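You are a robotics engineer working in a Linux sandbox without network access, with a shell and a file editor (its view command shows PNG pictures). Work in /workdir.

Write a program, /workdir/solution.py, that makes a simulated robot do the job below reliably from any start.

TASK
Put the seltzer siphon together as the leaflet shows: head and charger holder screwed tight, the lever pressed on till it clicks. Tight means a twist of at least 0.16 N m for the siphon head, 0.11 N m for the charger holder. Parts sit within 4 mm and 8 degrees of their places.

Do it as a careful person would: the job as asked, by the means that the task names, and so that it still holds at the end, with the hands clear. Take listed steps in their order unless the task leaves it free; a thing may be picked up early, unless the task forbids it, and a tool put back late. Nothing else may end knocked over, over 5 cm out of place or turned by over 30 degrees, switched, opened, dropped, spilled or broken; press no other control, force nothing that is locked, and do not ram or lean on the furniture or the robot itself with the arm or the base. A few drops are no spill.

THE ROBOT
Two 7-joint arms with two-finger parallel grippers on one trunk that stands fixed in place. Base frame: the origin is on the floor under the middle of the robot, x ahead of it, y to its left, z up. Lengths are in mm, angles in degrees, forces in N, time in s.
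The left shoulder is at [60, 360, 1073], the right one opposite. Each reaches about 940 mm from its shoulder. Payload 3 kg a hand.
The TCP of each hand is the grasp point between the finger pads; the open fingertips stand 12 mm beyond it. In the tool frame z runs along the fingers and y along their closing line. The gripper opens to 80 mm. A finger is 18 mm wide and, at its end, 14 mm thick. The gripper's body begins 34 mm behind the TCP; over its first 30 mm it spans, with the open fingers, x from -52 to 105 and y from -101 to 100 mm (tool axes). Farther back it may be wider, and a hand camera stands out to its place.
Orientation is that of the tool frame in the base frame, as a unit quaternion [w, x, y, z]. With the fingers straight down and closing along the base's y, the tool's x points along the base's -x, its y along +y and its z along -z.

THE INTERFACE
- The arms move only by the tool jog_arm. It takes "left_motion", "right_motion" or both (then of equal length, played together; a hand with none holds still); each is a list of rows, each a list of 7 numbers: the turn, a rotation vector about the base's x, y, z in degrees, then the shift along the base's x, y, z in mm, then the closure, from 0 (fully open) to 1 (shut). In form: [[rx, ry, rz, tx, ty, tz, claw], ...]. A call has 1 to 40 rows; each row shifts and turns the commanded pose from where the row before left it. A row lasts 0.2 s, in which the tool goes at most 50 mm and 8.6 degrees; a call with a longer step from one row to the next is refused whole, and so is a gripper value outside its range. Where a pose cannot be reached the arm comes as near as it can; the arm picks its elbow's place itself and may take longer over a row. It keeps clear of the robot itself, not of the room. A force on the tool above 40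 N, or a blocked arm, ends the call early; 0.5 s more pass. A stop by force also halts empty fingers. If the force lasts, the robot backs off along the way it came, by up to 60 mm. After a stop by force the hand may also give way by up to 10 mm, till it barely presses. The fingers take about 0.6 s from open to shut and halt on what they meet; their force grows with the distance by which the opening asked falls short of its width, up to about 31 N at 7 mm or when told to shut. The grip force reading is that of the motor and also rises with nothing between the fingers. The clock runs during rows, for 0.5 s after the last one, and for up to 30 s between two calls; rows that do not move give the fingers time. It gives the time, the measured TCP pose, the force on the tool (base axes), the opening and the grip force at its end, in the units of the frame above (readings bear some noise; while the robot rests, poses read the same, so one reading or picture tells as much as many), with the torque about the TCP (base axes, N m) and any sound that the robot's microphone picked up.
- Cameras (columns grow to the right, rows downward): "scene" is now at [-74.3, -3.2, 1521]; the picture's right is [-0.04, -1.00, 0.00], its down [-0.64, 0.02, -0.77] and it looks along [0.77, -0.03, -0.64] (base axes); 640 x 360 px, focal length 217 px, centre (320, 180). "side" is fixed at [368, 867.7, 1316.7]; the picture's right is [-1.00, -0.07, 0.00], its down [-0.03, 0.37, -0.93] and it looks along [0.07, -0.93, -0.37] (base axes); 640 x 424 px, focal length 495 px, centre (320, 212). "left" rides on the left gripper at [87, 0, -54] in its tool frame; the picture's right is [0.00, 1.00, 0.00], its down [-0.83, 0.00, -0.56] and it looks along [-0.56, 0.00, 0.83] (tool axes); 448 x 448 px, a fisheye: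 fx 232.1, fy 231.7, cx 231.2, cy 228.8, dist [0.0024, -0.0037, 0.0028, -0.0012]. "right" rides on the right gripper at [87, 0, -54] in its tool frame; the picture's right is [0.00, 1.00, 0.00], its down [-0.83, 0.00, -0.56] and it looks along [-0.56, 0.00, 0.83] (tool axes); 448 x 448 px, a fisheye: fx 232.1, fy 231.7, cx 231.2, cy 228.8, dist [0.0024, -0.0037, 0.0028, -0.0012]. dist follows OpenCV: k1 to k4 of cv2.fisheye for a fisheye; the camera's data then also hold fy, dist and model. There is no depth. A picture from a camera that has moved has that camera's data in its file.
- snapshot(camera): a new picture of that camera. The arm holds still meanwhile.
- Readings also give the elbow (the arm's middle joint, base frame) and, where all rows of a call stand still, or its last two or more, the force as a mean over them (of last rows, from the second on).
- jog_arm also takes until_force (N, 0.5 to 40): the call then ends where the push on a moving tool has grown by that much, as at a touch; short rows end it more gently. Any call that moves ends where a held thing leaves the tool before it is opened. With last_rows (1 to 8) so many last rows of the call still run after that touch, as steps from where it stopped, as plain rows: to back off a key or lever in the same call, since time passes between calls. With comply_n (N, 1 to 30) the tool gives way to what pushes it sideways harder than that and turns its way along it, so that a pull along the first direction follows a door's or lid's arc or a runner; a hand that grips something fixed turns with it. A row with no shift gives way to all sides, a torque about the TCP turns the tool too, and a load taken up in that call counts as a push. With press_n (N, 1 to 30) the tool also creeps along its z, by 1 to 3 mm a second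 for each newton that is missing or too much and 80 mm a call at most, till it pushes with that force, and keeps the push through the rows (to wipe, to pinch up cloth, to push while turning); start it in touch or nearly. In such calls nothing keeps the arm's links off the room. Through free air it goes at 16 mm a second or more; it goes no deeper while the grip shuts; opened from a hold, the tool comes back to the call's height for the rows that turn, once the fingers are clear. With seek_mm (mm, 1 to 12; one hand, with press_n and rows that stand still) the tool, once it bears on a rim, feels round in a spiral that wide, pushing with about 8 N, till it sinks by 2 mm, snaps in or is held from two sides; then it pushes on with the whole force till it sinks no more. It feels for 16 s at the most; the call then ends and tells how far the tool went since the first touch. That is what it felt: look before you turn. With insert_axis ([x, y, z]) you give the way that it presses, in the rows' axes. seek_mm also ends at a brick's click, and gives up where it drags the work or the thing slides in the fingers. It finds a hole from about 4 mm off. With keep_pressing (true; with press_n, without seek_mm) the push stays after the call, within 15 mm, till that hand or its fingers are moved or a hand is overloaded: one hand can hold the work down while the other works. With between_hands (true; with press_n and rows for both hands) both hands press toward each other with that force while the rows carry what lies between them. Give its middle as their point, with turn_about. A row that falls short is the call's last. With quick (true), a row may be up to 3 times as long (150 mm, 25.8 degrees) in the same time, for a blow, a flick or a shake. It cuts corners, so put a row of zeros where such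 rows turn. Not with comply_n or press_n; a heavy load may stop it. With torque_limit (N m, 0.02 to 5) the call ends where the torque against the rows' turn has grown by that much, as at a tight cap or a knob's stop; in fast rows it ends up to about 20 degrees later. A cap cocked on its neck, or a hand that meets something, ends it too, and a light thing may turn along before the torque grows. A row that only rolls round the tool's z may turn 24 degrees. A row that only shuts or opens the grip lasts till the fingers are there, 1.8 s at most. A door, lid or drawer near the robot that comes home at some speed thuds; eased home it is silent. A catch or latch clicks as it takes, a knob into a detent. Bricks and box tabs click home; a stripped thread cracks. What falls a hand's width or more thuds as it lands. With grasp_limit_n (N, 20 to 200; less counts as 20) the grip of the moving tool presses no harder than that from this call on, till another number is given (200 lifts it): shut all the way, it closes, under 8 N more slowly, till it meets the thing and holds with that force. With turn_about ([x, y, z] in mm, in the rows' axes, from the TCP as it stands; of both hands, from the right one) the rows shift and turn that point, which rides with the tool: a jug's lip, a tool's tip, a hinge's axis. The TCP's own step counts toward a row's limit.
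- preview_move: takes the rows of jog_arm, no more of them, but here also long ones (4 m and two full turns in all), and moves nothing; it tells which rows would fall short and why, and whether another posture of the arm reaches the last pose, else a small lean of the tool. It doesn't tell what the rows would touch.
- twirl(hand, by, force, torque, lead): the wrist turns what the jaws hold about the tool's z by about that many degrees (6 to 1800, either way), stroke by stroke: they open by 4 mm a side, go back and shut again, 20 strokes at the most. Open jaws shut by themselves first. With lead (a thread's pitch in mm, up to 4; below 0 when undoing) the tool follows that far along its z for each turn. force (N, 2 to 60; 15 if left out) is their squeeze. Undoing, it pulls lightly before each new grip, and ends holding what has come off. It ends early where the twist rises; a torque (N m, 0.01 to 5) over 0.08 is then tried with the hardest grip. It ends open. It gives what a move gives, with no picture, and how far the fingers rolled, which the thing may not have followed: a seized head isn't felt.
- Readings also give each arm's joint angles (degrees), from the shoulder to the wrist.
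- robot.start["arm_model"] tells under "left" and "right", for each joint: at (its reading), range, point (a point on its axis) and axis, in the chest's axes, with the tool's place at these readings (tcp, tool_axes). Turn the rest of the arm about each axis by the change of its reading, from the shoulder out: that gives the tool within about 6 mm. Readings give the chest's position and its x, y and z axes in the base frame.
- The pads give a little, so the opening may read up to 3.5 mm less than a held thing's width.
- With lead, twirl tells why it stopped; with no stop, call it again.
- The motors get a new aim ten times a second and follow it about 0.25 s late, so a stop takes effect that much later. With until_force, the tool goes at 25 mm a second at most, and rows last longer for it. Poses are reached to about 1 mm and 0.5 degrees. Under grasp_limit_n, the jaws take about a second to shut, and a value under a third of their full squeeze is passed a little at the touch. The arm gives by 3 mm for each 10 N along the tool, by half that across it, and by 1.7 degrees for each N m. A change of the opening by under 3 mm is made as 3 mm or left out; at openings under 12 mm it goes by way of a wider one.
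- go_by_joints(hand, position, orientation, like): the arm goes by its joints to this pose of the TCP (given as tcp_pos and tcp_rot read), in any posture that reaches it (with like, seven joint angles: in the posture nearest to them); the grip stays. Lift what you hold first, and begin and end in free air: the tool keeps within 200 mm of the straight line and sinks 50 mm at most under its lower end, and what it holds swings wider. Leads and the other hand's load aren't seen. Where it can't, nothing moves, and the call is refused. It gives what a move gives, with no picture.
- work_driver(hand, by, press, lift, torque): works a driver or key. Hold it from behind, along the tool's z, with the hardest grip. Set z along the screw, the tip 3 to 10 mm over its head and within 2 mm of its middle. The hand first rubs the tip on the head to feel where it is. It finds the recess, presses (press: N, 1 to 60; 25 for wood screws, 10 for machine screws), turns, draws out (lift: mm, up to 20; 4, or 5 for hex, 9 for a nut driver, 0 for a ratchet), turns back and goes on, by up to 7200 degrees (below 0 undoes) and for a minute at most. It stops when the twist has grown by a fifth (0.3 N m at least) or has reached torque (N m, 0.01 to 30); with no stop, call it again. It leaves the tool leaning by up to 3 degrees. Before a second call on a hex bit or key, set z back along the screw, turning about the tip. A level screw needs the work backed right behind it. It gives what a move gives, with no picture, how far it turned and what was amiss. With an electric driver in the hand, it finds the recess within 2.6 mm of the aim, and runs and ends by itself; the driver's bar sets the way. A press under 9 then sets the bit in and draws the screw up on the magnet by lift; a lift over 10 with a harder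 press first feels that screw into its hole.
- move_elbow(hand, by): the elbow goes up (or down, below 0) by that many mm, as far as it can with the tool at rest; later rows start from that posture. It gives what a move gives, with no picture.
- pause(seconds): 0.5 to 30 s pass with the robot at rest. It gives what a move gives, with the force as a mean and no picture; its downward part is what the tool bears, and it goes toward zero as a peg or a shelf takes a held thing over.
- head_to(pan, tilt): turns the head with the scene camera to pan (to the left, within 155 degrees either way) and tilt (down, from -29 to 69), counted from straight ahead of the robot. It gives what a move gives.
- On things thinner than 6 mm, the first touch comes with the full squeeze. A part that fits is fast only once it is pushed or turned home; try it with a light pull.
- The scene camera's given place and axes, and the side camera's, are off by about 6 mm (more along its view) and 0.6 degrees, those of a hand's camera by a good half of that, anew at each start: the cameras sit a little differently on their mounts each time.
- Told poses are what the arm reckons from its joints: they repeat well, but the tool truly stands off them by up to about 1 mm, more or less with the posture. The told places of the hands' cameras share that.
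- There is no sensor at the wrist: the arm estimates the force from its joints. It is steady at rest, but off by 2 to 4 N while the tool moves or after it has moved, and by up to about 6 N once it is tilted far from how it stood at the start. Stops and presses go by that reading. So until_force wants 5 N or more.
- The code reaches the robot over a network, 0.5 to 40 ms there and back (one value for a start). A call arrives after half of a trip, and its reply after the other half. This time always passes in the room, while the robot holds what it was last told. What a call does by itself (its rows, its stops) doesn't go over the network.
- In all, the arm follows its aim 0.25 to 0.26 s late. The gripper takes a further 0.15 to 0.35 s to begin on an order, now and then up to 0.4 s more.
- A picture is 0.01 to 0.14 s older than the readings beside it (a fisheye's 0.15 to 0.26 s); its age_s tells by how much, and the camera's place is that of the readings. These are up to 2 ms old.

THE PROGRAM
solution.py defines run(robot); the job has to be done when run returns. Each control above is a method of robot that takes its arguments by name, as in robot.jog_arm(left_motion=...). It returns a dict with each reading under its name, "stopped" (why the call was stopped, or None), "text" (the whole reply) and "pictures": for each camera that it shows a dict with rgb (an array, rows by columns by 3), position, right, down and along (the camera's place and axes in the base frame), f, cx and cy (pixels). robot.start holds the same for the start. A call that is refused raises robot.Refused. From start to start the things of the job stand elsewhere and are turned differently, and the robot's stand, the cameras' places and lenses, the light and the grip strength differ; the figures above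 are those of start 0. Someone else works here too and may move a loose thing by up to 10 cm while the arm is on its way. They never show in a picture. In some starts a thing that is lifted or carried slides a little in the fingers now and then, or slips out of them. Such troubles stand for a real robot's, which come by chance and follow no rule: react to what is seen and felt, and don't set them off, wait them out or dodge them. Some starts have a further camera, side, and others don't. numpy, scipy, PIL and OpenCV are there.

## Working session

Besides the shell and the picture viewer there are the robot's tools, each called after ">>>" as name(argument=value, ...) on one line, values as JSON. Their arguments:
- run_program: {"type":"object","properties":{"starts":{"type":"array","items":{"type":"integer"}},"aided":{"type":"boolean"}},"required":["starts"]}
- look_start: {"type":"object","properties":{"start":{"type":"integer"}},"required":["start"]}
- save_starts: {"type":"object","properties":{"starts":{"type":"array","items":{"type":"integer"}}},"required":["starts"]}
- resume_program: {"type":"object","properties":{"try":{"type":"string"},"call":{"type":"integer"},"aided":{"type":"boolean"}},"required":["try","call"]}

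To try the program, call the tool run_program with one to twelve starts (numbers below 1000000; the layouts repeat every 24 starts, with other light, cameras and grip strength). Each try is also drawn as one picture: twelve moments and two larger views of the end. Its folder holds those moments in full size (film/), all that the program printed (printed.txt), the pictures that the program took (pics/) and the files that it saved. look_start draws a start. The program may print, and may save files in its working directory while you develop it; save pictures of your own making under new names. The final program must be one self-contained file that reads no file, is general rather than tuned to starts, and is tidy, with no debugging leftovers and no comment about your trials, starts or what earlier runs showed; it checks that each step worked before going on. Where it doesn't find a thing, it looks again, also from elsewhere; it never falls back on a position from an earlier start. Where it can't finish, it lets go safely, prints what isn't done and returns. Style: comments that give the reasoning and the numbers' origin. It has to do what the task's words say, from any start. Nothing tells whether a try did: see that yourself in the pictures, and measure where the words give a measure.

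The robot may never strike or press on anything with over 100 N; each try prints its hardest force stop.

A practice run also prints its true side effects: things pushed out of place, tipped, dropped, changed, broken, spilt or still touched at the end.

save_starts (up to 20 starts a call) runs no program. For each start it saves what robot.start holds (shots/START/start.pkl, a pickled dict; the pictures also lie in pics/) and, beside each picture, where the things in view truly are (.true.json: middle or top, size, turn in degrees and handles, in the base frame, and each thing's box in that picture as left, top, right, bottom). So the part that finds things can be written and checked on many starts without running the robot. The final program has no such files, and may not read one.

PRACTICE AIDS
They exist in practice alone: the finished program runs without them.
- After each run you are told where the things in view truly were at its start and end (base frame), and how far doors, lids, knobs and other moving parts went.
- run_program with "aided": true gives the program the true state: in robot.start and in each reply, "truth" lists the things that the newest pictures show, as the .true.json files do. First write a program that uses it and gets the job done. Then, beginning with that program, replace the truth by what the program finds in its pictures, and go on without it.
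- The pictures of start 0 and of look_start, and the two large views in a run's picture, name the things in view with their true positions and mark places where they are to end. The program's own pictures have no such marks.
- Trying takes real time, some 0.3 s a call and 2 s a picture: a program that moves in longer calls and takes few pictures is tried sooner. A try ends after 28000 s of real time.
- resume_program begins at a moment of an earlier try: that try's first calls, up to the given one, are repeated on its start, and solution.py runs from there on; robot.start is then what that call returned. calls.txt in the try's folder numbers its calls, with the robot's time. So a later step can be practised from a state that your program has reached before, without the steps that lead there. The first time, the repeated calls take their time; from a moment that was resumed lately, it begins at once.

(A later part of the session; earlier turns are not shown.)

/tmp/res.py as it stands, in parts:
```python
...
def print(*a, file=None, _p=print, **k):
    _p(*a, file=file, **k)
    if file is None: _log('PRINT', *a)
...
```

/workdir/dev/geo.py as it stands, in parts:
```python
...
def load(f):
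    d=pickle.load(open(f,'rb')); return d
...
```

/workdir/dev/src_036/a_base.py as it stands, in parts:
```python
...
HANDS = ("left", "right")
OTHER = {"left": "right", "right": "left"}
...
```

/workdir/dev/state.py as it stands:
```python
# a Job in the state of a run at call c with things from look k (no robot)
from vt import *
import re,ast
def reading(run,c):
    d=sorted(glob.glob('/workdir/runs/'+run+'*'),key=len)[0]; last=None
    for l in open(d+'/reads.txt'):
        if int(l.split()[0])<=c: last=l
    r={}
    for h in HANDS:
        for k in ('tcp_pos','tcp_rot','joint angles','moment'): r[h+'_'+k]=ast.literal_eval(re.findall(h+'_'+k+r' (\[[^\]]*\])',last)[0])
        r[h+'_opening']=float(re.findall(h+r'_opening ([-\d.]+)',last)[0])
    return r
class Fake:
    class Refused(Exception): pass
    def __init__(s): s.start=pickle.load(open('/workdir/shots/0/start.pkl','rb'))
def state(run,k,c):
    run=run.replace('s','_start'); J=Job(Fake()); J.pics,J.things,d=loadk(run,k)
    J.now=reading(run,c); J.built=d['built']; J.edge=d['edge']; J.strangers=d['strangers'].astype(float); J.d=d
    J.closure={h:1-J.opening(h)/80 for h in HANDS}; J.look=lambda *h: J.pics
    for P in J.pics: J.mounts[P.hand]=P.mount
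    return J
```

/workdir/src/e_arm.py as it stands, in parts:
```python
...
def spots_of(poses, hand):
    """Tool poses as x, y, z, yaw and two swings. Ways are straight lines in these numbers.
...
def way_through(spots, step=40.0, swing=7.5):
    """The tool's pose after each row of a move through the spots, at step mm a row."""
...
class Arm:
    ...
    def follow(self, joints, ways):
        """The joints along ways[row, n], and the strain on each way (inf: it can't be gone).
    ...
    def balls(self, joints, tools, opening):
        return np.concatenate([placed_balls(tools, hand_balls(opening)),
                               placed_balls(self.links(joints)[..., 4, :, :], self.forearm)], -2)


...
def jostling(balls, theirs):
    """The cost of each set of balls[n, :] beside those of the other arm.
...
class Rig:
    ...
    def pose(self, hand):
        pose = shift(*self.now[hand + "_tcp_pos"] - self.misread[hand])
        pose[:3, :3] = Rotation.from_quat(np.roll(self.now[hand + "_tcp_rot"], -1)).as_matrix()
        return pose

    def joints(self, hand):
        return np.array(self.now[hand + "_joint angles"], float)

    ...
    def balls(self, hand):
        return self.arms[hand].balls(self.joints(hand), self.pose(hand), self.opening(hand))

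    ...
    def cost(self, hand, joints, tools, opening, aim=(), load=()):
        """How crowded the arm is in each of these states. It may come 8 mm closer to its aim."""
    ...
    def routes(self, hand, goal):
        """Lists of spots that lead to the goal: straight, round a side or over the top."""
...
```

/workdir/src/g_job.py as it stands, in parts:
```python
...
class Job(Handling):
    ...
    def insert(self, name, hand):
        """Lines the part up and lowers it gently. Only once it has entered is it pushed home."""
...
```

View /workdir/dev/v.png

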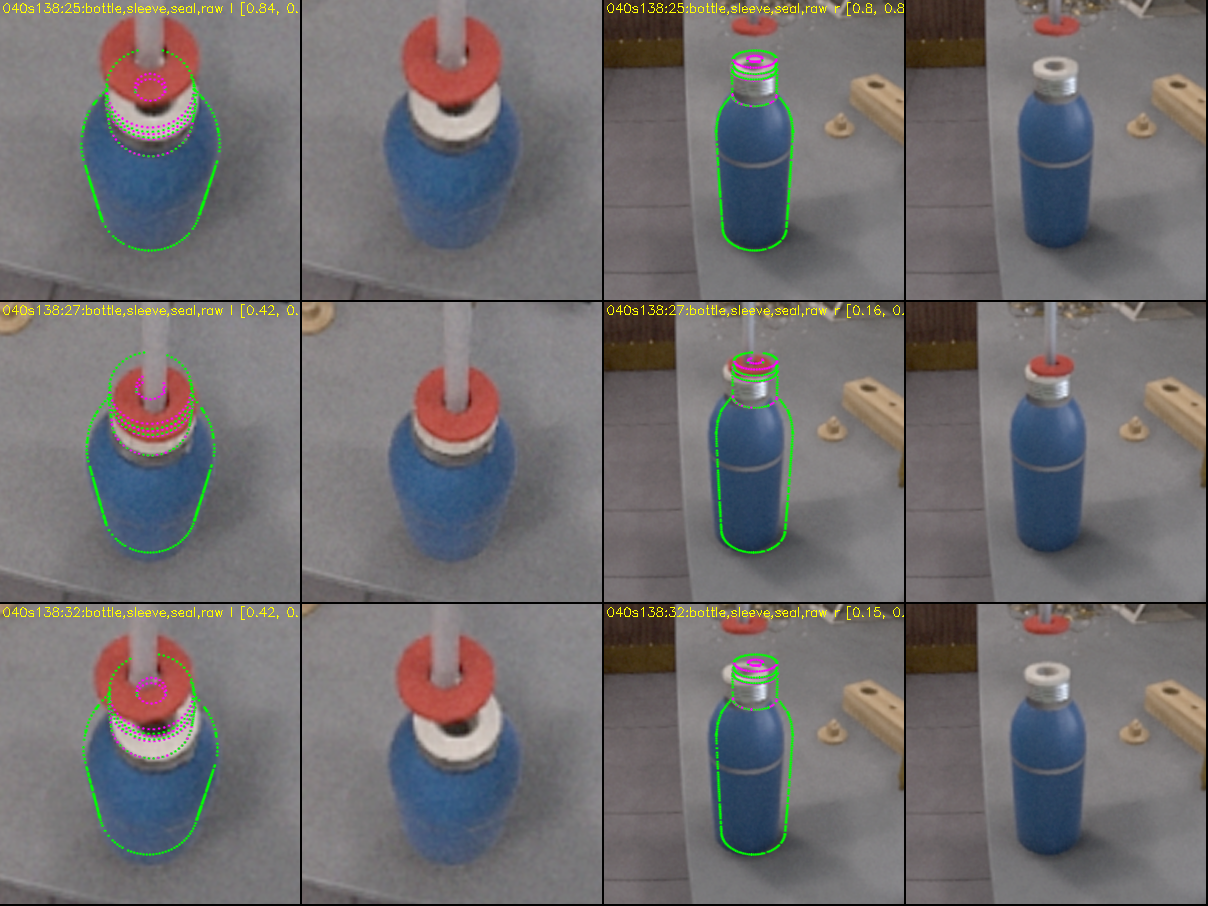

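```bash
cd /workdir; f(){ for c in ${@:2}; do grep "^$c " runs/$1/reads.txt | sed -E 's/.*(left_tcp_pos \[[^]]*\]).*(left_contact_force \[[^]]*\]).*(left_moment \[[^]]*\]).*/\1 \2 \3/' | sed "s/^/$c /"; done; }; f 040_start135 105 106 107 110 117 118 121 122 123 260 261 264; echo; f 040_start138 101 102 103 110 111 128; echo; grep -h "sank" runs/03[5-9]_start*/log.txt runs/040*/log.txt | grep "op 1[01]\." | cut -c1-100 | head -70; sed -n 105,108p runs/040_start135/calls.txt | cut -c1-300
```

```text
105 left_tcp_pos [598.5, -18.2, 1098.4] left_contact_force [-0.7, 0.0, -0.5] left_moment [0.01, -0.2, 0.31]
106 left_tcp_pos [598.7, -18.7, 1083.5] left_contact_force [-0.5, -1.0, 5.4] left_moment [0.13, 0.02, 0.26]
107 left_tcp_pos [598.6, -18.4, 1114.9] left_contact_force [0.4, -1.1, -1.2] left_moment [0.05, 0.02, 0.1]
110 left_tcp_pos [598.9, -19.2, 1115.0] left_contact_force [-1.0, -0.8, -1.9] left_moment [0.14, -0.22, 0.0]
117 left_tcp_pos [599.9, -18.5, 1097.9] left_contact_force [-0.2, -0.8, -0.7] left_moment [0.04, -0.14, 0.15]
118 left_tcp_pos [600.1, -18.6, 1083.5] left_contact_force [-0.9, 0.4, 4.7] left_moment [0.13, -0.13, 0.31]
121 left_tcp_pos [602.8, -21.5, 932.9] left_contact_force [-0.7, -1.0, -1.0] left_moment [0.1, -0.05, 0.29]
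122 left_tcp_pos [602.8, -21.4, 932.9] left_contact_force [-0.6, -0.8, -1.1] left_moment [0.09, -0.04, 0.29]
123 left_tcp_pos [602.5, -20.7, 982.8] left_contact_force [-0.1, -0.5, -0.8] left_moment [0.04, -0.13, 0.14]
260 left_tcp_pos [598.5, -18.9, 1097.0] left_contact_force [-1.0, 0.1, 0.7] left_moment [0.05, -0.26, 0.26]
261 left_tcp_pos [598.4, -19.1, 1079.5] left_contact_force [-0.4, -0.4, -0.8] left_moment [0.15, -0.14, 0.22]
264 left_tcp_pos [599.7, -20.1, 933.2] left_contact_force [-0.7, -0.2, 1.7] left_moment [0.07, 0.03, 0.09]

101 left_tcp_pos [592.3, -0.6, 1096.0] left_contact_force [1.8, 0.7, 0.7] left_moment [0.1, 0.32, 0.15]
102 left_tcp_pos [592.4, 0.1, 1087.3] left_contact_force [1.0, 0.0, 1.8] left_moment [0.04, 0.16, 0.11]
103 left_tcp_pos [592.4, -0.0, 1116.1] left_contact_force [0.0, 1.0, 1.0] left_moment [-0.02, 0.09, -0.1]
110 left_tcp_pos [594.4, -0.2, 1097.0] left_contact_force [-0.7, 1.3, 1.5] left_moment [-0.05, 0.14, 0.14]
111 left_tcp_pos [594.4, -0.2, 1087.1] left_contact_force [0.2, 0.7, 5.5] left_moment [0.01, 0.25, 0.32]
128 left_tcp_pos [592.2, 3.6, 1087.3] left_contact_force [1.1, 0.4, 2.3] left_moment [0.05, 0.22, 0.2]

c105 t183  sank [np.float64(1.3)] at [ 616.5 -142.6  934.7    7.5   -0.4  -12.1] op 11.3
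c103 t192  sank [np.float64(-0.4)] at [ 600.  -142.6  933.     7.3   -0.5    0.1] op 11.0
c102 t184  sank [np.float64(2.5)] at [616.9   0.2 933.3 -16.8  -0.2  -0.4] op 11.1
c128 t233  sank [np.float64(0.7)] at [628.1  40.2 933.9  25.2  -0.4 -12.5] op 11.2
c401 t709  sank [np.float64(0.1)] at [713.4 -59.9 934.7  -3.1  -0.8 -13.2] op 11.2
c102 t184  sank [np.float64(-4.1)] at [ 600.2 -144.9  932.8    7.3   -0.4   -0.3] op 11.3
c103 t182  sank [np.float64(-0.1)] at [616.6  -1.  932.9 -14.3   0.   -0.3] op 11.2
c103 t186  sank [np.float64(-0.8)] at [616.4  16.  934.   22.7  -0.4 -12.1] op 11.2
c109 t191  sank [np.float64(-0.4)] at [646.3  81.3 934.1 -32.1  -0.4 -12.9] op 11.2
c103 t189  sank [np.float64(-0.3)] at [598.4 141.2 934.2  23.1  -0.4 -12.8] op 11.3
c90 t164  sank [np.float64(-1.8)] at [594.4 -18.7 934.4  35.2   0.  -24.8] op 11.2
c94 t173  sank [np.float64(-0.1)] at [612.7 139.8 937.  -11.5  -0.1  -0.5] op 11.1
c104 t195  sank [np.float64(0.9)] at [599.5 139.6 933.1 -14.8  -0.1 -11.5] op 11.2
c103 t189  sank [np.float64(-0.3)] at [620.1 -19.1 939.  -86.4   0.1  -0.6] op 11.1
c106 t202  sank [np.float64(1.3)] at [598.8 179.3 937.1 -14.3   0.3 -13.2] op 11.0
c106 t193  sank [np.float64(-0.2)] at [599.1 141.6 933.7 -10.7   0.  -12.5] op 11.1
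c48 t352  sank [np.float64(0.3)] at [600.9 200.4 935.1 -38.2   0.  -23.7] op 11.0
c137 t261  sank [np.float64(-0.4)] at [ 595.9 -100.6  933.9  -71.6    0.5  -13.2] op 11.0
c104 t192  sank [np.float64(0.8)] at [599.7 -38.1 934.3  27.7  -0.2 -12.1] op 11.2
c107 t186  sank [np.float64(-0.5)] at [600.1 160.8 935.1 -31.8   0.1 -24.2] op 11.3
c104 t195  sank [np.float64(-0.3)] at [664.1  98.7 935.4 -10.6  -0.4 -35.8] op 11.2
c103 t190  sank [np.float64(0.1)] at [639.5   0.9 934.4  39.5  -0.  -12.6] op 11.1
c91 t173  sank [np.float64(0.5)] at [632.4 -66.8 934.1 -18.2  -0.2 -11.9] op 11.4
c102 t197  sank [np.float64(0.3)] at [601.4 179.2 932.4  17.7  -0.1   0.1] op 11.4
c109 t198  sank [np.float64(-0.6)] at [ 597.9 -139.4  933.9    1.4   -0.3    0. ] op 11.3
c106 t189  sank [np.float64(0.9)] at [603.   -0.5 933.  -19.9   0.1   0.1] op 11.1
c106 t192  sank [np.float64(2.0)] at [717.1  40.8 932.3  27.7  -0.6   0.1] op 11.5
c135 t258  sank [np.float64(1.3)] at [616.2 -66.3 936.2  74.7   0.5 -50.4] op 11.2
c102 t184  sank [np.float64(-0.4)] at [598.8  19.4 933.3  12.3  -0.5 -12.1] op 11.2
c91 t163  sank [np.float64(146.8)] at [ 630.6  -66.5 1081.7  -20.5    0.2  -12.1] op 11.4
c94 t173  sank [np.float64(-0.6)] at [631.  -67.6 934.1 -20.6  -0.2 -12.8] op 11.4
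c106 t183  sank [np.float64(150.2)] at [ 598.1  -19.3 1083.7  -19.9    0.2   -0.2] op 11.1
c118 t194  sank [np.float64(149.8)] at [ 599.9  -19.1 1083.4  -19.9    0.1    0.2] op 11.1
c121 t203  sank [np.float64(-0.6)] at [602.3 -22.4 933.  -20.   -0.1  -0.7] op 11.1
c261 t454  sank [np.float64(146.7)] at [ 598.1  -19.5 1079.6  -20.4    0.3   -0.2] op 11.1
c264 t464  sank [np.float64(-0.8)] at [599.3 -20.7 933.5 -20.4   0.1  -0.6] op 11.1
c102 t172  sank [np.float64(155.9)] at [ 592.2   -1.  1087.2   10.3   -0.   -11.8] op 11.2
c111 t181  sank [np.float64(149.5)] at [ 594.1   -1.2 1086.9   10.4   -0.5  -11.7] op 11.2
c128 t193  sank [np.float64(152.2)] at [ 591.8    2.7 1086.8   10.4    0.1  -11.5] op 11.2
c140 t204  sank [np.float64(149.7)] at [ 592.8   -1.9 1086.7   10.4   -0.5  -11.6] op 11.2
c154 t215  sank [np.float64(152.1)] at [ 593.5    1.5 1086.8   10.3   -0.3  -11.8] op 11.2
c166 t226  sank [np.float64(155.2)] at [ 589.6   -0.8 1086.8   10.3    0.1  -12.1] op 11.2
c175 t234  sank [np.float64(149.5)] at [ 593.2   -2.9 1086.5   10.3    0.2  -11.7] op 11.2
c205 t286  sank [np.float64(149.5)] at [ 592.8   -0.7 1086.4  -27.8    0.3  -11.7] op 11.2
c222 t298  sank [np.float64(149.4)] at [ 595.9    0.4 1086.5  -27.8   -0.2  -11.9] op 11.2
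c236 t310  sank [np.float64(150.2)] at [ 593.1    2.8 1086.8  -27.7   -0.3  -11.9] op 11.2
c248 t320  sank [np.float64(149.8)] at [ 591.5   -2.6 1086.6  -27.8    0.3  -12.3] op 11.2
c268 t335  sank [np.float64(150.5)] at [ 595.7    4.6 1086.7  -27.8   -0.2  -12. ] op 11.2
c280 t347  sank [np.float64(149.9)] at [ 592.     1.6 1086.7  -27.8    0.   -12.5] op 11.2
c294 t358  sank [np.float64(149.6)] at [ 593.5   -1.3 1086.8  -27.9    0.3  -11.9] op 11.2
c323 t407  sank [np.float64(149.6)] at [ 593.8    0.5 1086.6  -24.6    0.1  -12.4] op 11.2
c337 t418  sank [np.float64(149.3)] at [ 595.6    1.1 1086.5  -24.6    0.   -12. ] op 11.2
c351 t431  sank [np.float64(152.0)] at [ 591.3    1.6 1086.4  -24.6    0.   -12.6] op 11.2
c363 t441  sank [np.float64(149.2)] at [ 592.2   -1.4 1086.2  -24.6    0.1  -12.7] op 11.2
c377 t453  sank [np.float64(150.9)] at [ 596.6    1.6 1086.2  -24.6   -0.1  -10.9] op 11.2
c389 t464  sank [np.float64(149.1)] at [ 590.6    1.  1086.1  -24.7    0.   -12.5] op 11.2
c400 t474  sank [np.float64(148.8)] at [ 593.8   -0.7 1086.1  -24.7    0.   -12.5] op 11.2
c430 t527  sank [np.float64(151.1)] at [ 596.2   -1.8 1086.2  -26.6    0.4  -11.5] op 11.2
c442 t539  sank [np.float64(151.3)] at [ 598.    -0.4 1086.4  -26.5   -0.2  -11.7] op 11.2
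c454 t550  sank [np.float64(149.5)] at [ 592.     2.3 1086.4  -26.6   -0.1  -13.6] op 11.2
c471 t562  sank [np.float64(149.5)] at [ 592.3   -2.2 1086.1  -26.5    0.3  -13.4] op 11.2
c485 t574  sank [np.float64(150.5)] at [ 596.5    0.5 1085.8  -26.5    0.2  -12.3] op 11.2
c500 t588  sank [np.float64(151.0)] at [ 590.6   -0.3 1085.7  -26.5   -0.   -13.3] op 11.2
c539 t643  sank [np.float64(150.7)] at [ 595.7   -0.9 1085.9  -25.6    0.1  -12.3] op 11.2
c551 t655  sank [np.float64(150.1)] at [ 597.7   -1.  1085.6  -25.6    0.1  -12.2] op 11.2
c560 t665  sank [np.float64(151.4)] at [ 591.3    0.9 1085.8  -25.6   -0.3  -13.7] op 11.2
c578 t680  sank [np.float64(148.0)] at [ 591.2   -2.5 1085.4  -25.7    0.1  -14.4] op 11.2
c595 t693  sank [np.float64(150.4)] at [ 597.6    1.3 1085.5  -25.7    0.3  -12.7] op 11.2
c607 t704  sank [np.float64(151.2)] at [ 590.8   -0.2 1085.6  -25.7    0.1  -14. ] op 11.2
c616 t715  sank [np.float64(150.3)] at [ 597.7   -2.5 1085.3  -25.6   -0.1  -12. ] op 11.2
105 179.6 s jog_arm
106 182.7 s jog_arm
107 184.6 s jog_arm
108 184.7 s snapshot
```

```bash
cd /workdir; cut -c1-230 runs/040_start139/log.txt | sed -n 14,70p; cat runs/040_start139/printed.txt | tail -5
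```

```text
c81 t176  sight k22 bottle err[-0.  -1.7 -0.2] | sleeve err[ 0.6 -1.5 -0.4] lean 0.7/1 slid [-1.2 -0.7  0.5 -0.6  0.8 -0.5] [0.91, 0.71, 0.82, 0.71, 0.82, 0.7, 0.82]
c85 t179  sight k23 bottle err[ 0.5 -1.5 -0.2] | sleeve err[ 0.9 -1.7  0. ] lean 0.3/1 slid [-1.1 -0.5  0.4 -0.3  0.7 -0.7] [0.92, 0.86, 0.89, 0.86, 0.89, 0.86, 0.89]
c87 t185  sank [np.float64(30.3)] at [597.6 143.1 926.6 -53.5   0.5 -23.4] op 24.6
c91 t188  sight k24 bottle err[ 0.6 -2.  -0.2] |  [0.92]
c91 t188  inspect sleeve err[ 1.6 -2.   0.5] True off [-0.7 -0.3 -1.5] turn 0.5 [0.87]
c96 t201  confirm k25 r seal err[-2.6  0.4  0.5] [0.97]
c101 t208 take seal right cost 0.2 at [679.8  35.9 753.2 -12.9   0.2  -0.4] op 31.7 27.0
c103 t210    ! r stopped in row 8 (right hand): the held thing left the tool; the commanded pose is now the measured one thud F [0.1, 0.6, -1.1] 
c103 t212 PRINT seal: the right hand didn't arrive: stopped in row 8 (right hand): the held thing left the tool; the commanded pose is now the measured one
c127 t260 survey k34 missing [] edge 538.0 strangers 16780 bottle err[-1.   0.3 -0.2]; rack@[819.6 108.6 730. ]; peg@[682.5  36.5 730. ]; tube err[ 0.1 -0.1 -0.2]; sleeve err[0.  0.3 0.5]; head err[-0.8  0.4  0.3] dyaw -1.0; holde
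c129 t272  confirm k35 l seal err[  5.4   2.1 -12.5] lean 0.0/123 [0.54]
c134 t279 take seal left cost 2.9 at [783.3  41.  744.   29.    0.1   0.1] op 0.0 20.9
c134 t279 PRINT seal: the fingers didn't close on the seal as they should
c159 t330 survey k44 missing ['tube'] edge 538.0 strangers 16919 bottle err[-1.  -0.  -0.2]; rack@[823.3 107.3 730. ]; peg@[682.5  36.5 730. ]; sleeve err[ 0.  -0.   0.5]; head err[-0.7  0.6  0.3] dyaw -0.8; holder err[-0.6 -0.  -
c161 t349  confirm k45 r seal err[-1.2 -0.3  0.5] lean 0.0/180 [0.99]
c166 t356 take seal right cost 1.9 at [728.4  48.8 746.1 167.4   0.2  11.9] op 28.5 26.7
c168 t357    ! r stopped in row 12 (right hand): the held thing left the tool; the commanded pose is now the measured one  F [-0.2, -0.2, -0.9] 
c168 t360 PRINT seal: the right hand didn't arrive: stopped in row 12 (right hand): the held thing left the tool; the commanded pose is now the measured one
c192 t406 survey k54 missing [] edge 538.0 strangers 16483 bottle err[-0.7  0.2 -0.2]; rack@[823.3 108.5 730. ]; peg@[682.5  36.5 730. ]; sleeve err[0.3 0.2 0.5]; head err[-0.9  0.1  0.3] dyaw -0.8; holder err[-0.7 -0.3 -0.4] lean
c194 t424  confirm k55 r seal err[-0.8  1.1 -4.5] lean 0.0/16 [0.82]
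c199 t431 take seal right cost 1.1 at [701.2  27.2 745.4 128.2   0.1  11.6] op 29.2 26.1
c204 t441  sight k57 bottle err[-1.6 -0.2 -0.2] | seal err[-2.3  0.7 -2.9] lean 24.6/16 slid [-1.7  2.6  2.  21.4 12.4 -0.2] [0.94, 0.33, 0.46, 0.33, 0.46, 0.8, 0.75, 0.57, 0.55, 0.57, 0.76, 0.24, 0.27, 0.69, 0.82, 0.18, 0.22, 0.5
c208 t447  sight k58 bottle err[-1.3 -0.4 -0.2] | seal err[-1.6 -0.4 -2.6] lean 1.7/11 slid [-1.6  2.2  2.4 21.3 12.5 -0.4] [0.92, 0.67, 0.85, 0.78, 0.68, 0.78, 0.8]
c211 t448  sight k59 bottle err[-0.9 -1.5 -0.2] | seal err[-0.7 -0.7 -1.8] lean 0.2/12 slid [-1.4  1.3  3.1 21.1 12.5 -0.9] [0.91, 0.79, 0.79, 0.3, 0.49, 0.88, 0.78]
c214 t449  sight k60 bottle err[-0.9 -0.4 -0.2] | seal err[-1.6 -1.1 -3.2] lean 0.3/12 slid [-1.6  1.9  2.5 21.  12.4 -0.8] [0.94, 0.67, 0.83, 0.86, 0.67, 0.88, 0.8]
c217 t451  sight k61 bottle err[-1.8 -0.8 -0.2] | seal err[-1.  -1.3 -2.5] lean 0.2/12 slid [-1.4  1.2  3.1 20.9 12.5 -1.1] [0.91, 0.88, 0.8, 0.16, 0.45, 0.9, 0.8]
c219 t455  sank [np.float64(4.0)] at [596.3 146.2 928.  106.5  -0.1  36. ] op 29.2
c221 t457    ! r None  F [0.2, 1.7, -0.9] ['right hand out of reach, approached as far as the arm can: row 1 (row 1: the arm is stretched; short by 10.0 mm and 0.0 degrees)']
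c223 t458  sight k62 bottle err[-1.1 -0.2 -0.2] |  [0.93]
c223 t458  inspect seal err[-1.1 -1.   0.5] True off [-0.   0.2 -0.8] turn 0.3 [0.97]
c223 t458 PRINT tube: no free way for the left hand
c223 t458 PRINT tube: no free way for the left hand
c223 t458 PRINT tube: no free way for the left hand
c223 t458 PRINT tube: no free way for the left hand
c223 t458 PRINT tube: no free way for the left hand
c223 t458 PRINT tube: no free way for the left hand
c223 t458 PRINT tube: no free way for the left hand
c223 t458 PRINT The hands aren't clear: no free way for the left hand
c223 t458 PRINT Not done: push the riser tube in; set the head on; screw the head tight; press the lever on; put the charger in; set the holder on; screw the holder tight; see that all sits in its place
c223 t458 final {'bottle': ([598.0, 142.0, 819.0], -72.0, 0), 'sleeve': ([597.0, 142.0, 882.0], -102.0, 0), 'seal': ([598.0, 143.0, 914.0], -64.0, 0), 'tube': ([828.0, 130.0, 825.0], -96.0, 3), 'charger': ([756.0, 0.0, 762.0], -44
c223 t458 end; real 411 cpu 71
tube: no free way for the left hand
tube: no free way for the left hand
tube: no free way for the left hand
The hands aren't clear: no free way for the left hand
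Not done: push the riser tube in; set the head on; screw the head tight; press the lever on; put the charger in; set the holder on; screw the holder tight; see that all sits in its place
```

View /workdir/runs/040_start139/film.png

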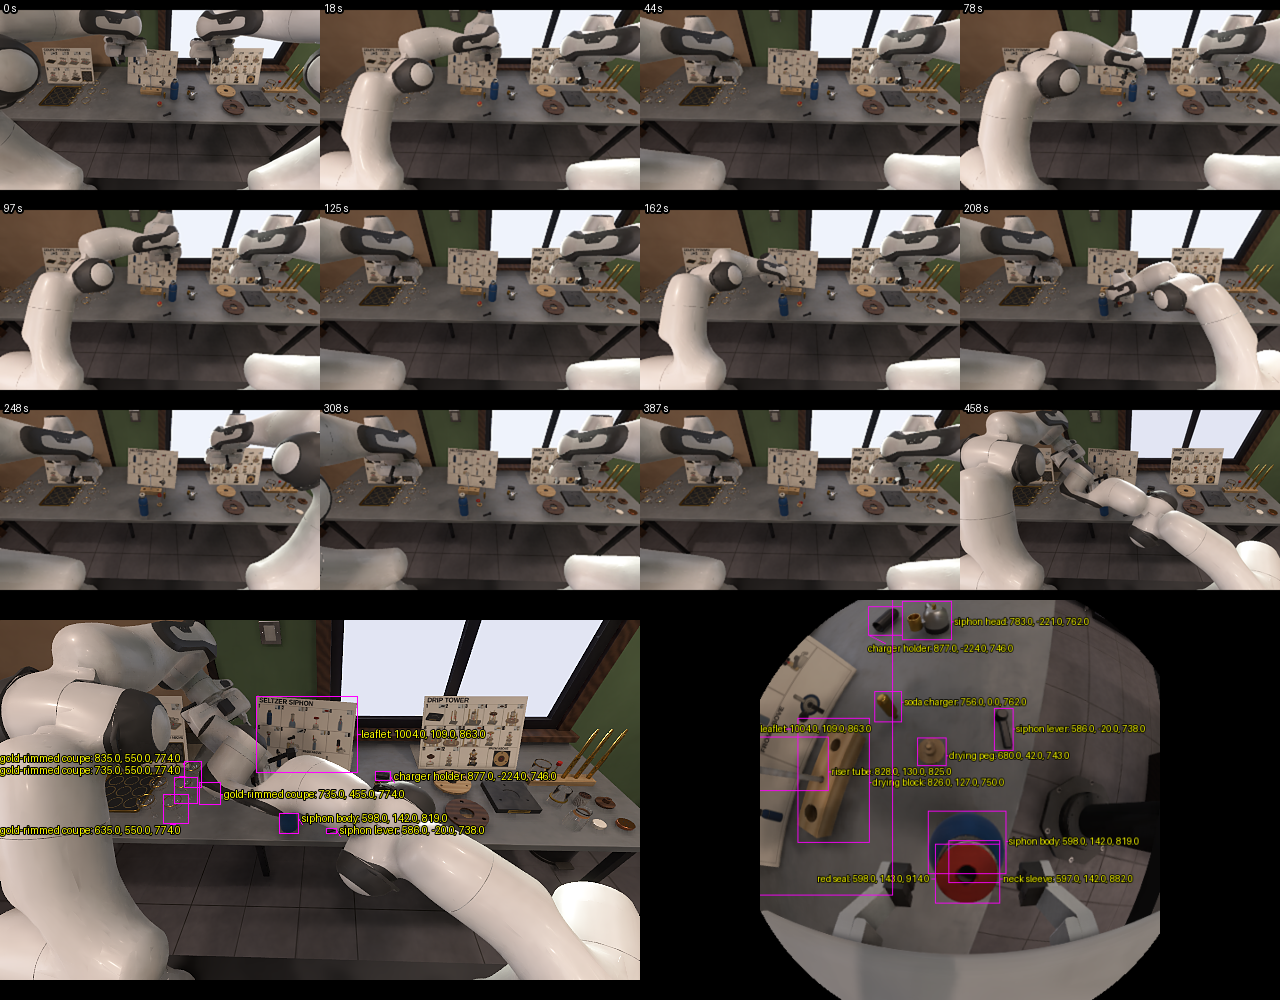

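```bash
cd /workdir/dev; cat > /tmp/a.py <<'E'
import sys; sys.path.insert(0,'/workdir/dev')
from state import *
J=state('040s139',62,223)
for h in HANDS: print(h, spots_of(J.pose(h),h)[0], J.joints(h), J.arms[h].limits.T)
for hand in HANDS:
  arm=J.arms[hand]
  print(hand,'cost now',J.cost(hand,J.joints(hand)[None],J.pose(hand)[None],80), jostling(J.balls(hand)[None],J.balls(OTHER[hand])))
  for r in list(J.routes(hand,arm.home))[:8]:
    way=way_through(r,40); fine=way_through(spots_of([J.pose(hand)]*2+[*way],hand),21,5)
    track,strain=arm.follow(J.joints(hand),fine[:,None])
    c=J.cost(hand,track[:len(fine),0],fine,80)
    print(strain, c[::3].round(0))
E
python3 /tmp/a.py
```

```text
left [ 676.3   281.6  1066.8  -119.82   -0.14  -45.05] [   7.9   29.7  -16.6   81.3   42.4  100.6 -132.3] [[-164.  -99. -164.   33. -164.  -33. -209.]
 [ 164.   99.  164.  174.  164.  179.  119.]]
right [596.8  147.3  928.9  106.5   -0.04  35.89] [ 59.5  72.6 -28.1  27.7  -4.2 100.8 -60.8] [[-164.  -99. -164.   33. -164.  -33. -209.]
 [ 164.   99.  164.  174.  164.  179.  119.]]
left cost now [1537.24] [1520.09]
[0.] [ 1537.  7912. 13744. 17302. 19147. 19448. 18511. 17065. 15564. 14163. 13771. 13505. 12621.]
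[0.] [ 1537. 17089. 30520. 38582. 36438. 35447. 37557. 29521. 21734. 22329. 15960. 10921. 12621.]
[0.] [ 1537. 12514. 22227. 28542. 32604. 33158. 30605. 28472. 24426. 17896. 11576. 12563. 12621.]
[0.] [ 1537.  3294.  4838.  5233.  4888.  4099.  2984.  8063. 11466. 13337. 13971. 13676. 12621.]
[0.] [ 1537.     3.     1.     0.     0.     0.     0.     0.     4.  6487. 11118. 13063. 12621.]
[0.] [ 1537.  3918. 10233. 14990. 17874. 19333. 18925. 17357. 15711. 14374. 13347. 13343. 13157. 12621.]
[0.] [ 1537.  3719.  6719. 11013. 17521. 21623. 23168. 23521. 22284. 20350. 18270. 16222. 15016. 14114. 12621.]
[0.] [ 1537. 14311. 16831. 17474. 18362. 17741. 16037. 13632. 10729.  7367.  3834.  4040.  3475.  1921.  4054.]
right cost now [1520.14] [1520.09]
[1.83] [1520.    0.    0.    0.    0.    0.    0.    0.    0.    0.    0.]
[1.83] [1520.    0.    0.    0.    0.    0.    0.    0.    0.    0.    0.    0.    0.]
[1.83] [1520.    0.    0.    0.    0.    0.    0.    0.    0.    0.    0.]
[1.83] [1520.    0.    0.    0.    0.    0.    0.    0.    0.    0.    0.]
[1.83] [1520.    0.    0.    0.    0.    0.    0.    0.    0.    0.    0.    0.    0.]
[inf] [ 1520.     3. 12036. 22322. 17696.     1.     0.     0.     0.     0.     0.     0.     0.     0.]
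[1.83] [ 1520.     2.  6191. 11049.     0.     0.     0.     0.     0.     0.     0.     0.     0.     0.]
[1.83] [1520.    0.    3. 4543.    1.    0.    0.    0.    0.    0.    0.    0.    0.    0.    0.]
```

```bash
cd /workdir; grep survey runs/040_start139/log.txt | sed 's/;/\n   /g' | grep -E "survey|tube|rack|peg" | cut -c1-120; cd dev; cat > /tmp/a.py <<'E'
import sys; sys.path.insert(0,'/workdir/dev')
from vt import *
for k in range(25,63):
    d=pickle.load(open('/workdir/runs/040_start139/k%03d.pkl'%k,'rb')); t=d['truth'].get('tube')
    print(k,d['by'],t and (t['centre'],t['tilt']), end=' | ')
E
python3 /tmp/a.py; cat ../src/d_find.py
```

```text
c23 t44 survey k8 missing [] edge 538.0 strangers 17043 bottle err[ 0.1 -0.4 -0.2]
    rack@[819.9 110.1 730. ]
    peg@[682.2  36.  730. ]
    tube err[-0.7  0.7 -0.2]
c56 t125 survey k17 missing [] edge 538.0 strangers 16708 bottle err[-0.4 -0.  -0.2]
    rack@[820.1 110.1 730. ]
    peg@[682.5  36.5 730. ]
    tube err[-0.6  0.8 -0.2]
c127 t260 survey k34 missing [] edge 538.0 strangers 16780 bottle err[-1.   0.3 -0.2]
    rack@[819.6 108.6 730. ]
    peg@[682.5  36.5 730. ]
    tube err[ 0.1 -0.1 -0.2]
c159 t330 survey k44 missing ['tube'] edge 538.0 strangers 16919 bottle err[-1.  -0.  -0.2]
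    rack@[823.3 107.3 730. ]
    peg@[682.5  36.5 730. ]
c192 t406 survey k54 missing [] edge 538.0 strangers 16483 bottle err[-0.7  0.2 -0.2]
    rack@[823.3 108.5 730. ]
    peg@[682.5  36.5 730. ]
    tube err[-47.5 451.3 -85.6] lean 86.6/3
25 refit ([820.0, 109.0, 825.0], 0) | 26 refit ([820.0, 109.0, 825.0], 0) | 27 tour ([820.0, 109.0, 825.0], 0) | 28 tour ([820.0, 109.0, 825.0], 0) | 29 tour ([820.0, 109.0, 825.0], 0) | 30 tour ([820.0, 109.0, 825.0], 0) | 31 tour ([820.0, 109.0, 825.0], 0) | 32 tour ([820.0, 109.0, 825.0], 0) | 33 tour ([820.0, 109.0, 825.0], 0) | 34 tour ([820.0, 109.0, 825.0], 0) | 35 refit ([820.0, 109.0, 825.0], 0) | 36 refit ([820.0, 109.0, 825.0], 0) | 37 tour ([828.0, 130.0, 825.0], 3) | 38 tour ([828.0, 130.0, 825.0], 3) | 39 tour ([828.0, 130.0, 825.0], 3) | 40 tour ([828.0, 130.0, 825.0], 3) | 41 tour ([828.0, 130.0, 825.0], 3) | 42 tour ([828.0, 130.0, 825.0], 3) | 43 tour ([828.0, 130.0, 825.0], 3) | 44 tour ([828.0, 130.0, 825.0], 3) | 45 refit ([828.0, 130.0, 825.0], 3) | 46 refit ([828.0, 130.0, 825.0], 3) | 47 tour ([828.0, 130.0, 825.0], 3) | 48 tour ([828.0, 130.0, 825.0], 3) | 49 tour ([828.0, 130.0, 825.0], 3) | 50 tour ([828.0, 130.0, 825.0], 3) | 51 tour ([828.0, 130.0, 825.0], 3) | 52 tour ([828.0, 130.0, 825.0], 3) | 53 tour ([828.0, 130.0, 825.0], 3) | 54 tour ([828.0, 130.0, 825.0], 3) | 55 refit ([828.0, 130.0, 825.0], 3) | 56 refit ([828.0, 130.0, 825.0], 3) | 57 sight ([828.0, 130.0, 825.0], 3) | 58 sight ([828.0, 130.0, 825.0], 3) | 59 sight ([828.0, 130.0, 825.0], 3) | 60 sight ([828.0, 130.0, 825.0], 3) | 61 sight ([828.0, 130.0, 825.0], 3) | 62 sight ([828.0, 130.0, 825.0], 3) | 
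# ---------------------------------------------------------------------------- finding things

STEP = 4.0
BENCH_X, BENCH_Y = np.arange(450, 1040, STEP), np.arange(-760, 560, STEP)


def bench_plane(height):
    return np.stack(np.broadcast_arrays(BENCH_X[:, None], BENCH_Y, height), -1)


def grounded(name, pose):
    """The pose, shifted so that the thing touches the bench and has its middle over the origin."""
    shape = SHAPES[name]
    lowest = carried(pose, shape.points)[:, 2].min()
    return shift(*-carried(pose, shape.middle)[:2], TABLE - lowest) @ pose


def resting(name, tilt=0.0, side=0.0):
    """The pose of a thing on the bench that leans toward this side of its own."""
    return grounded(name, turn(y=tilt) @ turn(z=-side))


# The ways in which things come to rest: the faces of their convex hulls that lie under their
# middles of weight. The head can lie on any two of spout, socket, pin and skirt.
RESTS = {name: [resting(name, *way) for way in ways] for name, ways in {
    "bottle": [(0, 0)], "rack": [(0, 0)], "seal": [(0, 0)],
    "tube": [(86.6, 0)], "charger": [(90, 0)],
    "sleeve": [(0, 0), (86.1, 0), (180, 0)], "holder": [(90, 0), (0, 0), (180, 0)],
    "head": [(0, 0), (45, 50), (92, 165), (98, -71), (131, -61), (151, 25)],
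    "lever": [(0, 0), (96, 94), (96, -94), (171, 180)]}.items()}
SEAL_ON_PEG = shift(z=20)
IN_RACK = {"tube": [shift(z=6)], "sleeve": [shift(-55, 0, 20), shift(55, 0, 20)]}
SET_UP = {"seal": [SEAL_ON_PEG @ resting("seal")], "charger": [resting("charger")]}

# What gives each thing away: its stuff, and the middle and radius of the patch made of it.
SIGNS = {"bottle": (BLUE, (0, 0, 80), 31), "rack": (WOOD, (0, 0, 30), 40),
         "seal": (RED, (0, 0, 3), 15), "head": (BRASS, (0, SOCKET, 36), 11),
         "holder": (BLACK, (0, 0, 28), 18), "charger": (BRASS, (0, 0, 38), 9),
         "lever": (BLACK, (-18, 0, 6), 12), "sleeve": (GREY, (0, 0, 32), 18),
         "tube": (GREY, (0, 0, 100), 9)}


def laid_on_plane(pictures, images, height):
    """The pictures' images on a level plane: NaN where it is out of sight or seen too flatly."""
    plane = bench_plane(height)
    return np.array([np.where(unit(picture.camera[:3, 3] - plane)[..., 2] > 0.42,
                              read_at(image, picture.project(plane), np.nan), np.nan)
                     for picture, image in zip(pictures, images)])


def busy(picture):
    """An image of where the picture shows an edge or a colour, as bare bench doesn't."""
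    image = length(np.hypot(*picture.slope(0.7))[..., :3]) > 0.16
    image |= likeness(cv2.GaussianBlur(picture.tones, (0, 0), 1), GREY) < 0.7
    return cv2.dilate(image.astype(np.float32), np.ones((3, 3)))


def patches(picture, stuff, others):
    """An image of where the stuff may be: NaN where known things are in the way."""
    like = busy(picture) if stuff == GREY else likeness(picture.tones, stuff)
    if stuff == BLACK:
        # It counts where it stands out from what is around, which a shadow doesn't.
        light = cv2.GaussianBlur(picture.tones[..., 0], (0, 0), 1) + 0.02
        around = cv2.morphologyEx(light, cv2.MORPH_CLOSE,
                                  cv2.getStructuringElement(cv2.MORPH_ELLIPSE, (35, 35)))
        like = like * ramp(np.log(around / light), 0.2, 0.45)
    return np.where(picture.clear(others) > 0, like, np.nan).astype(np.float32)


def suspects(pictures, images, height, radius, longest, taken):
    """The middles of patches on which the images agree at this height, the best one first.

    Left out are long rims, what lies over or under one of the points that are taken, and
    what is too far off for either arm.
    """
    layers, plane = laid_on_plane(pictures, images, height), bench_plane(height)
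    like = (np.nansum(layers, 0) / (np.isfinite(layers).sum(0) + 0.5)) ** 2
    like *= KDTree(taken[:, :2]).query(plane[..., :2], distance_upper_bound=8)[0] > 7
    like *= np.min([length(plane - shoulder) for shoulder in SHOULDERS.values()], 0) < 1000
    size = radius / STEP
    patch = ndimage.gaussian_filter(like, 0.6 * size) - ndimage.gaussian_filter(like, 2 * size)
    while patch.max() > 0.03:
        blobs = ndimage.label(patch > 0.4 * patch.max())[0]
        blob = blobs == blobs.flat[patch.argmax()]
        if np.ptp(plane[blob], axis=0).max() < longest:
            yield np.average(plane[blob], 0, patch[blob])
        patch[ndimage.binary_dilation(blob, iterations=round(size))] = 0


def best_views(pictures, body, others, count):
    """The pictures that show the body largest and least hidden."""
    def merit(picture):
        points = carried(picture.pose_of(body), body.shape.points[:30])
        seen = picture.shows(points, [*picture.grippers, *others]).mean()
        return seen ** 2 / length(points[0] - picture.camera[:3, 3])

    merits = [merit(picture) for picture in pictures]
    return [pictures[n] for n in np.argsort(merits)[::-1][:count] if merits[n] > 0.3 * max(merits)]


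def is_round(name, pose):
    """Whether turning the part about the vertical changes nothing."""
    return name not in ("head", "lever", "rack") and abs(pose[2, 2]) > 0.95


def guesses(name, rest, point, pictures, others):
    """Rough poses for a part that has its patch at this point: the turns that suit the edges."""
    pivot, centred = shift(*point), shift(*-carried(rest, SIGNS[name][1])) @ rest
    views = best_views(pictures, Body(SHAPES[name], pivot @ centred), others, 2)
    slack, tries = 0.3 * np.ptp(carried(rest, SHAPES[name].points)[:, 0]) + 3, []
    for yaw in [0] if is_round(name, rest) else range(0, 360, 20):
        body = Body(SHAPES[name], pivot @ turn(z=yaw) @ centred)
        for share in (1, 0.3):
            spread = share * np.array([slack, 8, 0, 0, 0, 11])
            play = Play([body], spread, body.pose @ inverse(centred))
            score = search(views, lambda _, body=body: [body], play, count=int(30 * share * slack))
        tries.append((score, body.pose))
    # The ends of a long part look much alike, so the runners-up get their chance.
    return [pose for _, pose in sorted(tries, key=lambda each: -each[0])[:4]]


def settled(name, pose, pictures, others, slack=3.0):
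    """The part fitted to the pictures near a pose, and how well they bear it out (0 to 1)."""
    body = Body(SHAPES[name], pose)
    views = best_views(pictures, body, others, 4)
    spread = np.array([1, 1, 0, 0, 0, 0 if is_round(name, pose) else 1.5])
    search(views, lambda _: [body], Play([body], slack * spread, shift(*body.middle)), others)
    # In a flat view, the arm's small error in height would pass for a large one in distance.
    spread[2] = 0.3
    fit(views, [body], [Play([body], 2 * spread, shift(*body.middle))], others, (3, 2))
    score = agreement(views, body, others)
    body.pose[2, 3] = pose[2, 3]
    return body, score


def find(name, rests, pictures, others, clutter):
    """The part, if the pictures show it anywhere on the bench in one of these ways to rest."""
    stuff, sign, radius = SIGNS[name]
    images = [patches(picture, stuff, others) for picture in pictures]
    taken = np.vstack([cloud(others), clutter])
    longest = length(SHAPES[name].high - SHAPES[name].low) + 30
    points = [suspects(pictures, images, carried(rest, sign)[2], radius, longest, taken)
              for rest in rests]
    best, most = None, FOUND
    for _ in range(6):
        for rest, point in zip(rests, [next(each, None) for each in points]):
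            for pose in () if point is None else guesses(name, rest, point, pictures, others):
                body, score = settled(name, pose, pictures, others)
                if score > most:
                    best, most = body, score
        if most > SURE:
            break
    return best


def front_edge(pictures):
    """The x at which the bench begins: the strongest line across its plane, near the robot."""
    layers = laid_on_plane(pictures, [picture.tones[..., 0] for picture in pictures], TABLE)
    steps = np.clip(layers[:, 2:] - layers[:, :-2], -0.2, 0.2)[:, BENCH_X[1:-1] < 680]
    lines = np.nansum(steps, (0, 2)) / (np.isfinite(steps).sum((0, 2)) + 200)
    return BENCH_X[1 + abs(lines).argmax()]


def strangers(pictures, known, edge):
    """Points that fill whatever else stands on the bench, and some of the air around it.

    A point is taken where nearly all pictures are busy.
    """
    images = [patches(picture, GREY, known) for picture in pictures]
    heights, taken = TABLE + np.arange(4, 100, 6), []
    for height in heights:
        layers = laid_on_plane(pictures, images, height)
        taken.append(np.nansum(layers, 0) > np.maximum(0.9 * np.isfinite(layers).sum(0), 1.5))
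    lumps = ndimage.label(np.array(taken) & (BENCH_X[:, None] > edge + 30), np.ones((3, 3, 3)))[0]
    real = (lumps > 0) & (np.bincount(lumps.ravel()) > 40)[lumps]  # smaller lumps are chance
    points = np.array([bench_plane(height) for height in heights])[real]
    return np.unique(np.round(points / 8), axis=0) * 8
```

View /workdir/runs/040_start140/film.png

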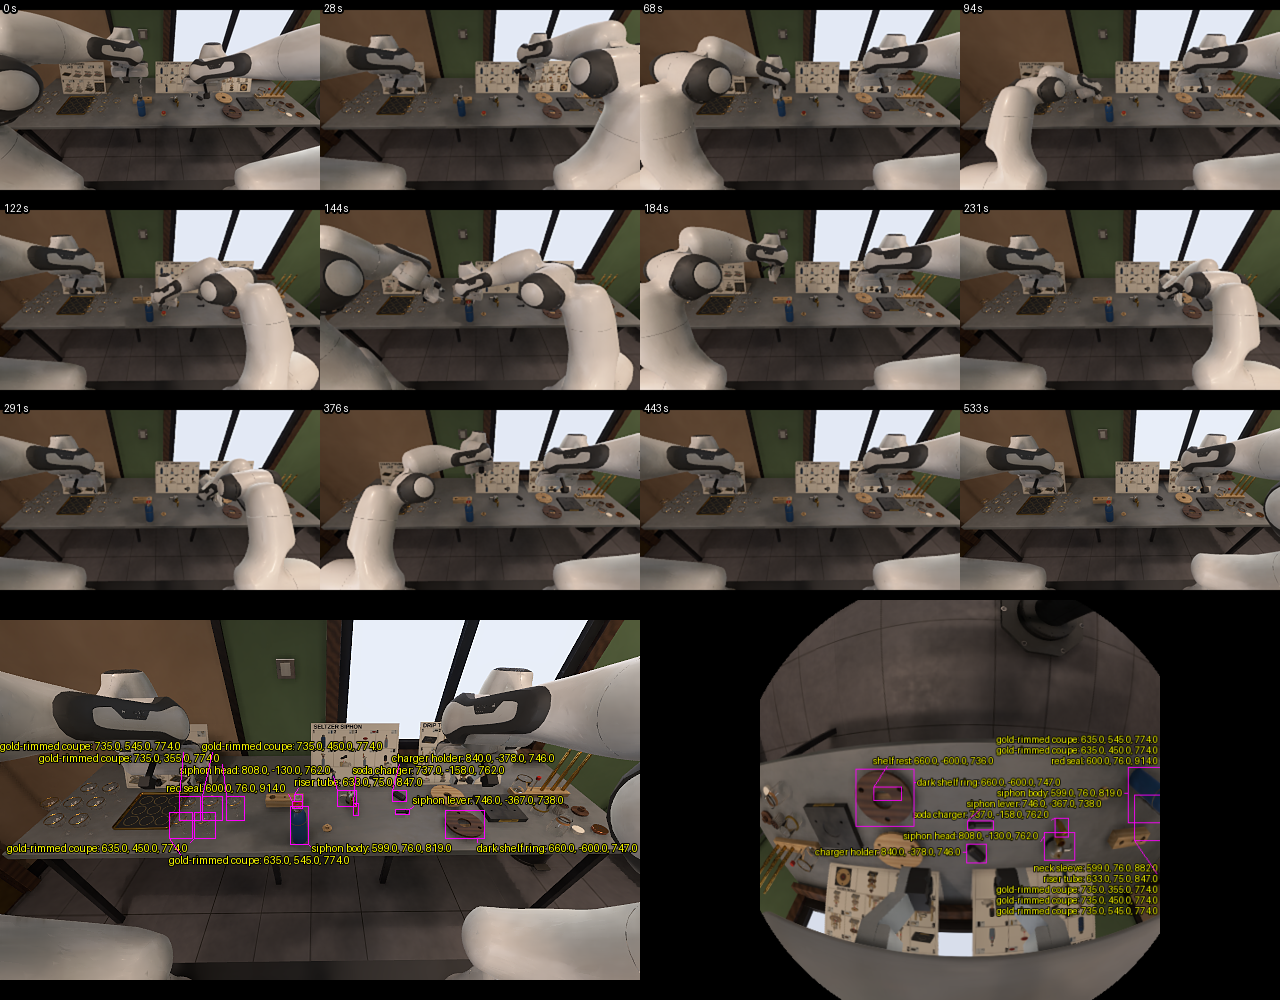

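```bash
cd /workdir; cut -c1-200 runs/040_start140/log.txt | sed -n 20,32p; tail -2 runs/040_start140/log.txt;  grep survey runs/040_start140/log.txt | sed 's/;/\n   /g' | grep -E "tube" | cut -c1-120; sed -n 92,96p runs/040_start140/reads.txt | cut -c1-160
```

```text
c83 t146  inspect seal err[0.  1.1 0.5] True off [ 0.3  0.1 -0.3] turn 0.9 [0.91]
c87 t156  confirm k21 l tube err[ 0.8  1.  -0.2] [0.75]
c92 t162 take tube left cost 0.3 at [813.  153.9 913.4  31.5   0.4   0.1] op 11.2 26.4
c94 t164    ! l stopped in row 14 (left hand): the held thing left the tool; the commanded pose is now the measured one thud F [-1.2, 2.0, -0.3] 
c94 t167 PRINT tube: the left hand didn't arrive: stopped in row 14 (left hand): the held thing left the tool; the commanded pose is now the measured one
c118 t212 survey k30 missing [] edge 538.0 strangers 18366 bottle err[-1.   1.9 -0.2]; rack@[812.4 154.6 730. ]; seal err[-1.7  2.   0.5]; peg@[652.7 -34.7 730. ]; sleeve err[-1.   1.9  0.5]; head err
c120 t231  confirm k31 r tube err[  33.2 -669.6 -107.6] lean 86.6/5 [0.17]
c120 t231 take tube right cost 15.6 at [ 700.2 -512.4  819.9   67.6   -0.2   44.9] op 33.2 0.0
c120 t231 PRINT tube: the tube isn't where it was
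c143 t276 survey k39 missing [] edge 538.0 strangers 18266 bottle err[-0.9  1.8 -0.2]; rack@[812.5 154.5 730. ]; seal err[-1.6  1.8  0.5]; peg@[652.7 -34.7 730. ]; sleeve err[-0.9  1.8  0.5]; head err
c145 t291  confirm k40 r tube err[  36.4 -669.8 -107.6] lean 86.6/5 [0.13]
c145 t291 take tube right cost 15.7 at [ 698.3 -511.3  820.1   70.6    0.4   45.3] op 32.9 0.1
c145 t291 PRINT tube: the tube isn't where it was
c245 t533 final {'bottle': ([599.0, 76.0, 819.0], 14.0, 0), 'sleeve': ([599.0, 76.0, 882.0], -78.0, 0), 'seal': ([600.0, 76.0, 914.0], -118.0, 0), 'tube': ([633.0, 75.0, 847.0], -115.0, 5), 'charger': ([737.0, -158.0, 762.0], -101.0, 0), 'head': ([808.0, -130.0, 762.0], 91.0, 0), 'lever': ([746.0, -367.0, 738.0], -90.0, 0), 'holder': ([840.0, -378.0, 746.0], -142.0, 90)}
c245 t533 end; real 477 cpu 102
    tube err[ 0.8  1.  -0.2]
    tube err[  33.2 -669.6 -107.6] lean 86.6/5
    tube err[  36.4 -669.8 -107.6] lean 86.6/5
    tube err[  75.3 -617.6 -107.6] lean 86.6/5
    tube err[  40.  -667.6 -107.6] lean 86.6/5
    tube err[-163.7 -647.8 -107.6] lean 86.6/5
    tube err[-163.5 -648.8 -107.6] lean 86.6/5
133 jog_arm time 256.2 left_tcp_pos [500.1, 399.9, 1090.3] left_tcp_rot [0.002, 0.0, 1.0, -0.002] left_contact_force [1.5, 1.8, -0.9] left_mean force [1.56, 1.7
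134 jog_arm time 259.3 left_tcp_pos [500.1, 400.0, 1090.3] left_tcp_rot [0.002, 0.0, 1.0, -0.002] left_contact_force [1.9, 0.7, -0.7] left_mean force [1.76, 0.9
136 jog_arm time 262.5 left_tcp_pos [500.1, 399.9, 1090.3] left_tcp_rot [0.002, 0.0, 1.0, -0.002] left_contact_force [1.7, 0.7, -1.1] left_mean force [1.7, 0.68
138 jog_arm time 266.2 left_tcp_pos [500.1, 399.9, 1090.3] left_tcp_rot [0.002, 0.0, 1.0, -0.002] left_contact_force [0.8, 0.7, -0.7] left_mean force [0.81, 0.7
140 jog_arm time 269.0 left_tcp_pos [500.1, 400.0, 1090.3] left_tcp_rot [0.002, 0.0, 1.0, -0.002] left_contact_force [0.3, 1.7, -2.0] left_mean force [0.17, 1.6
```

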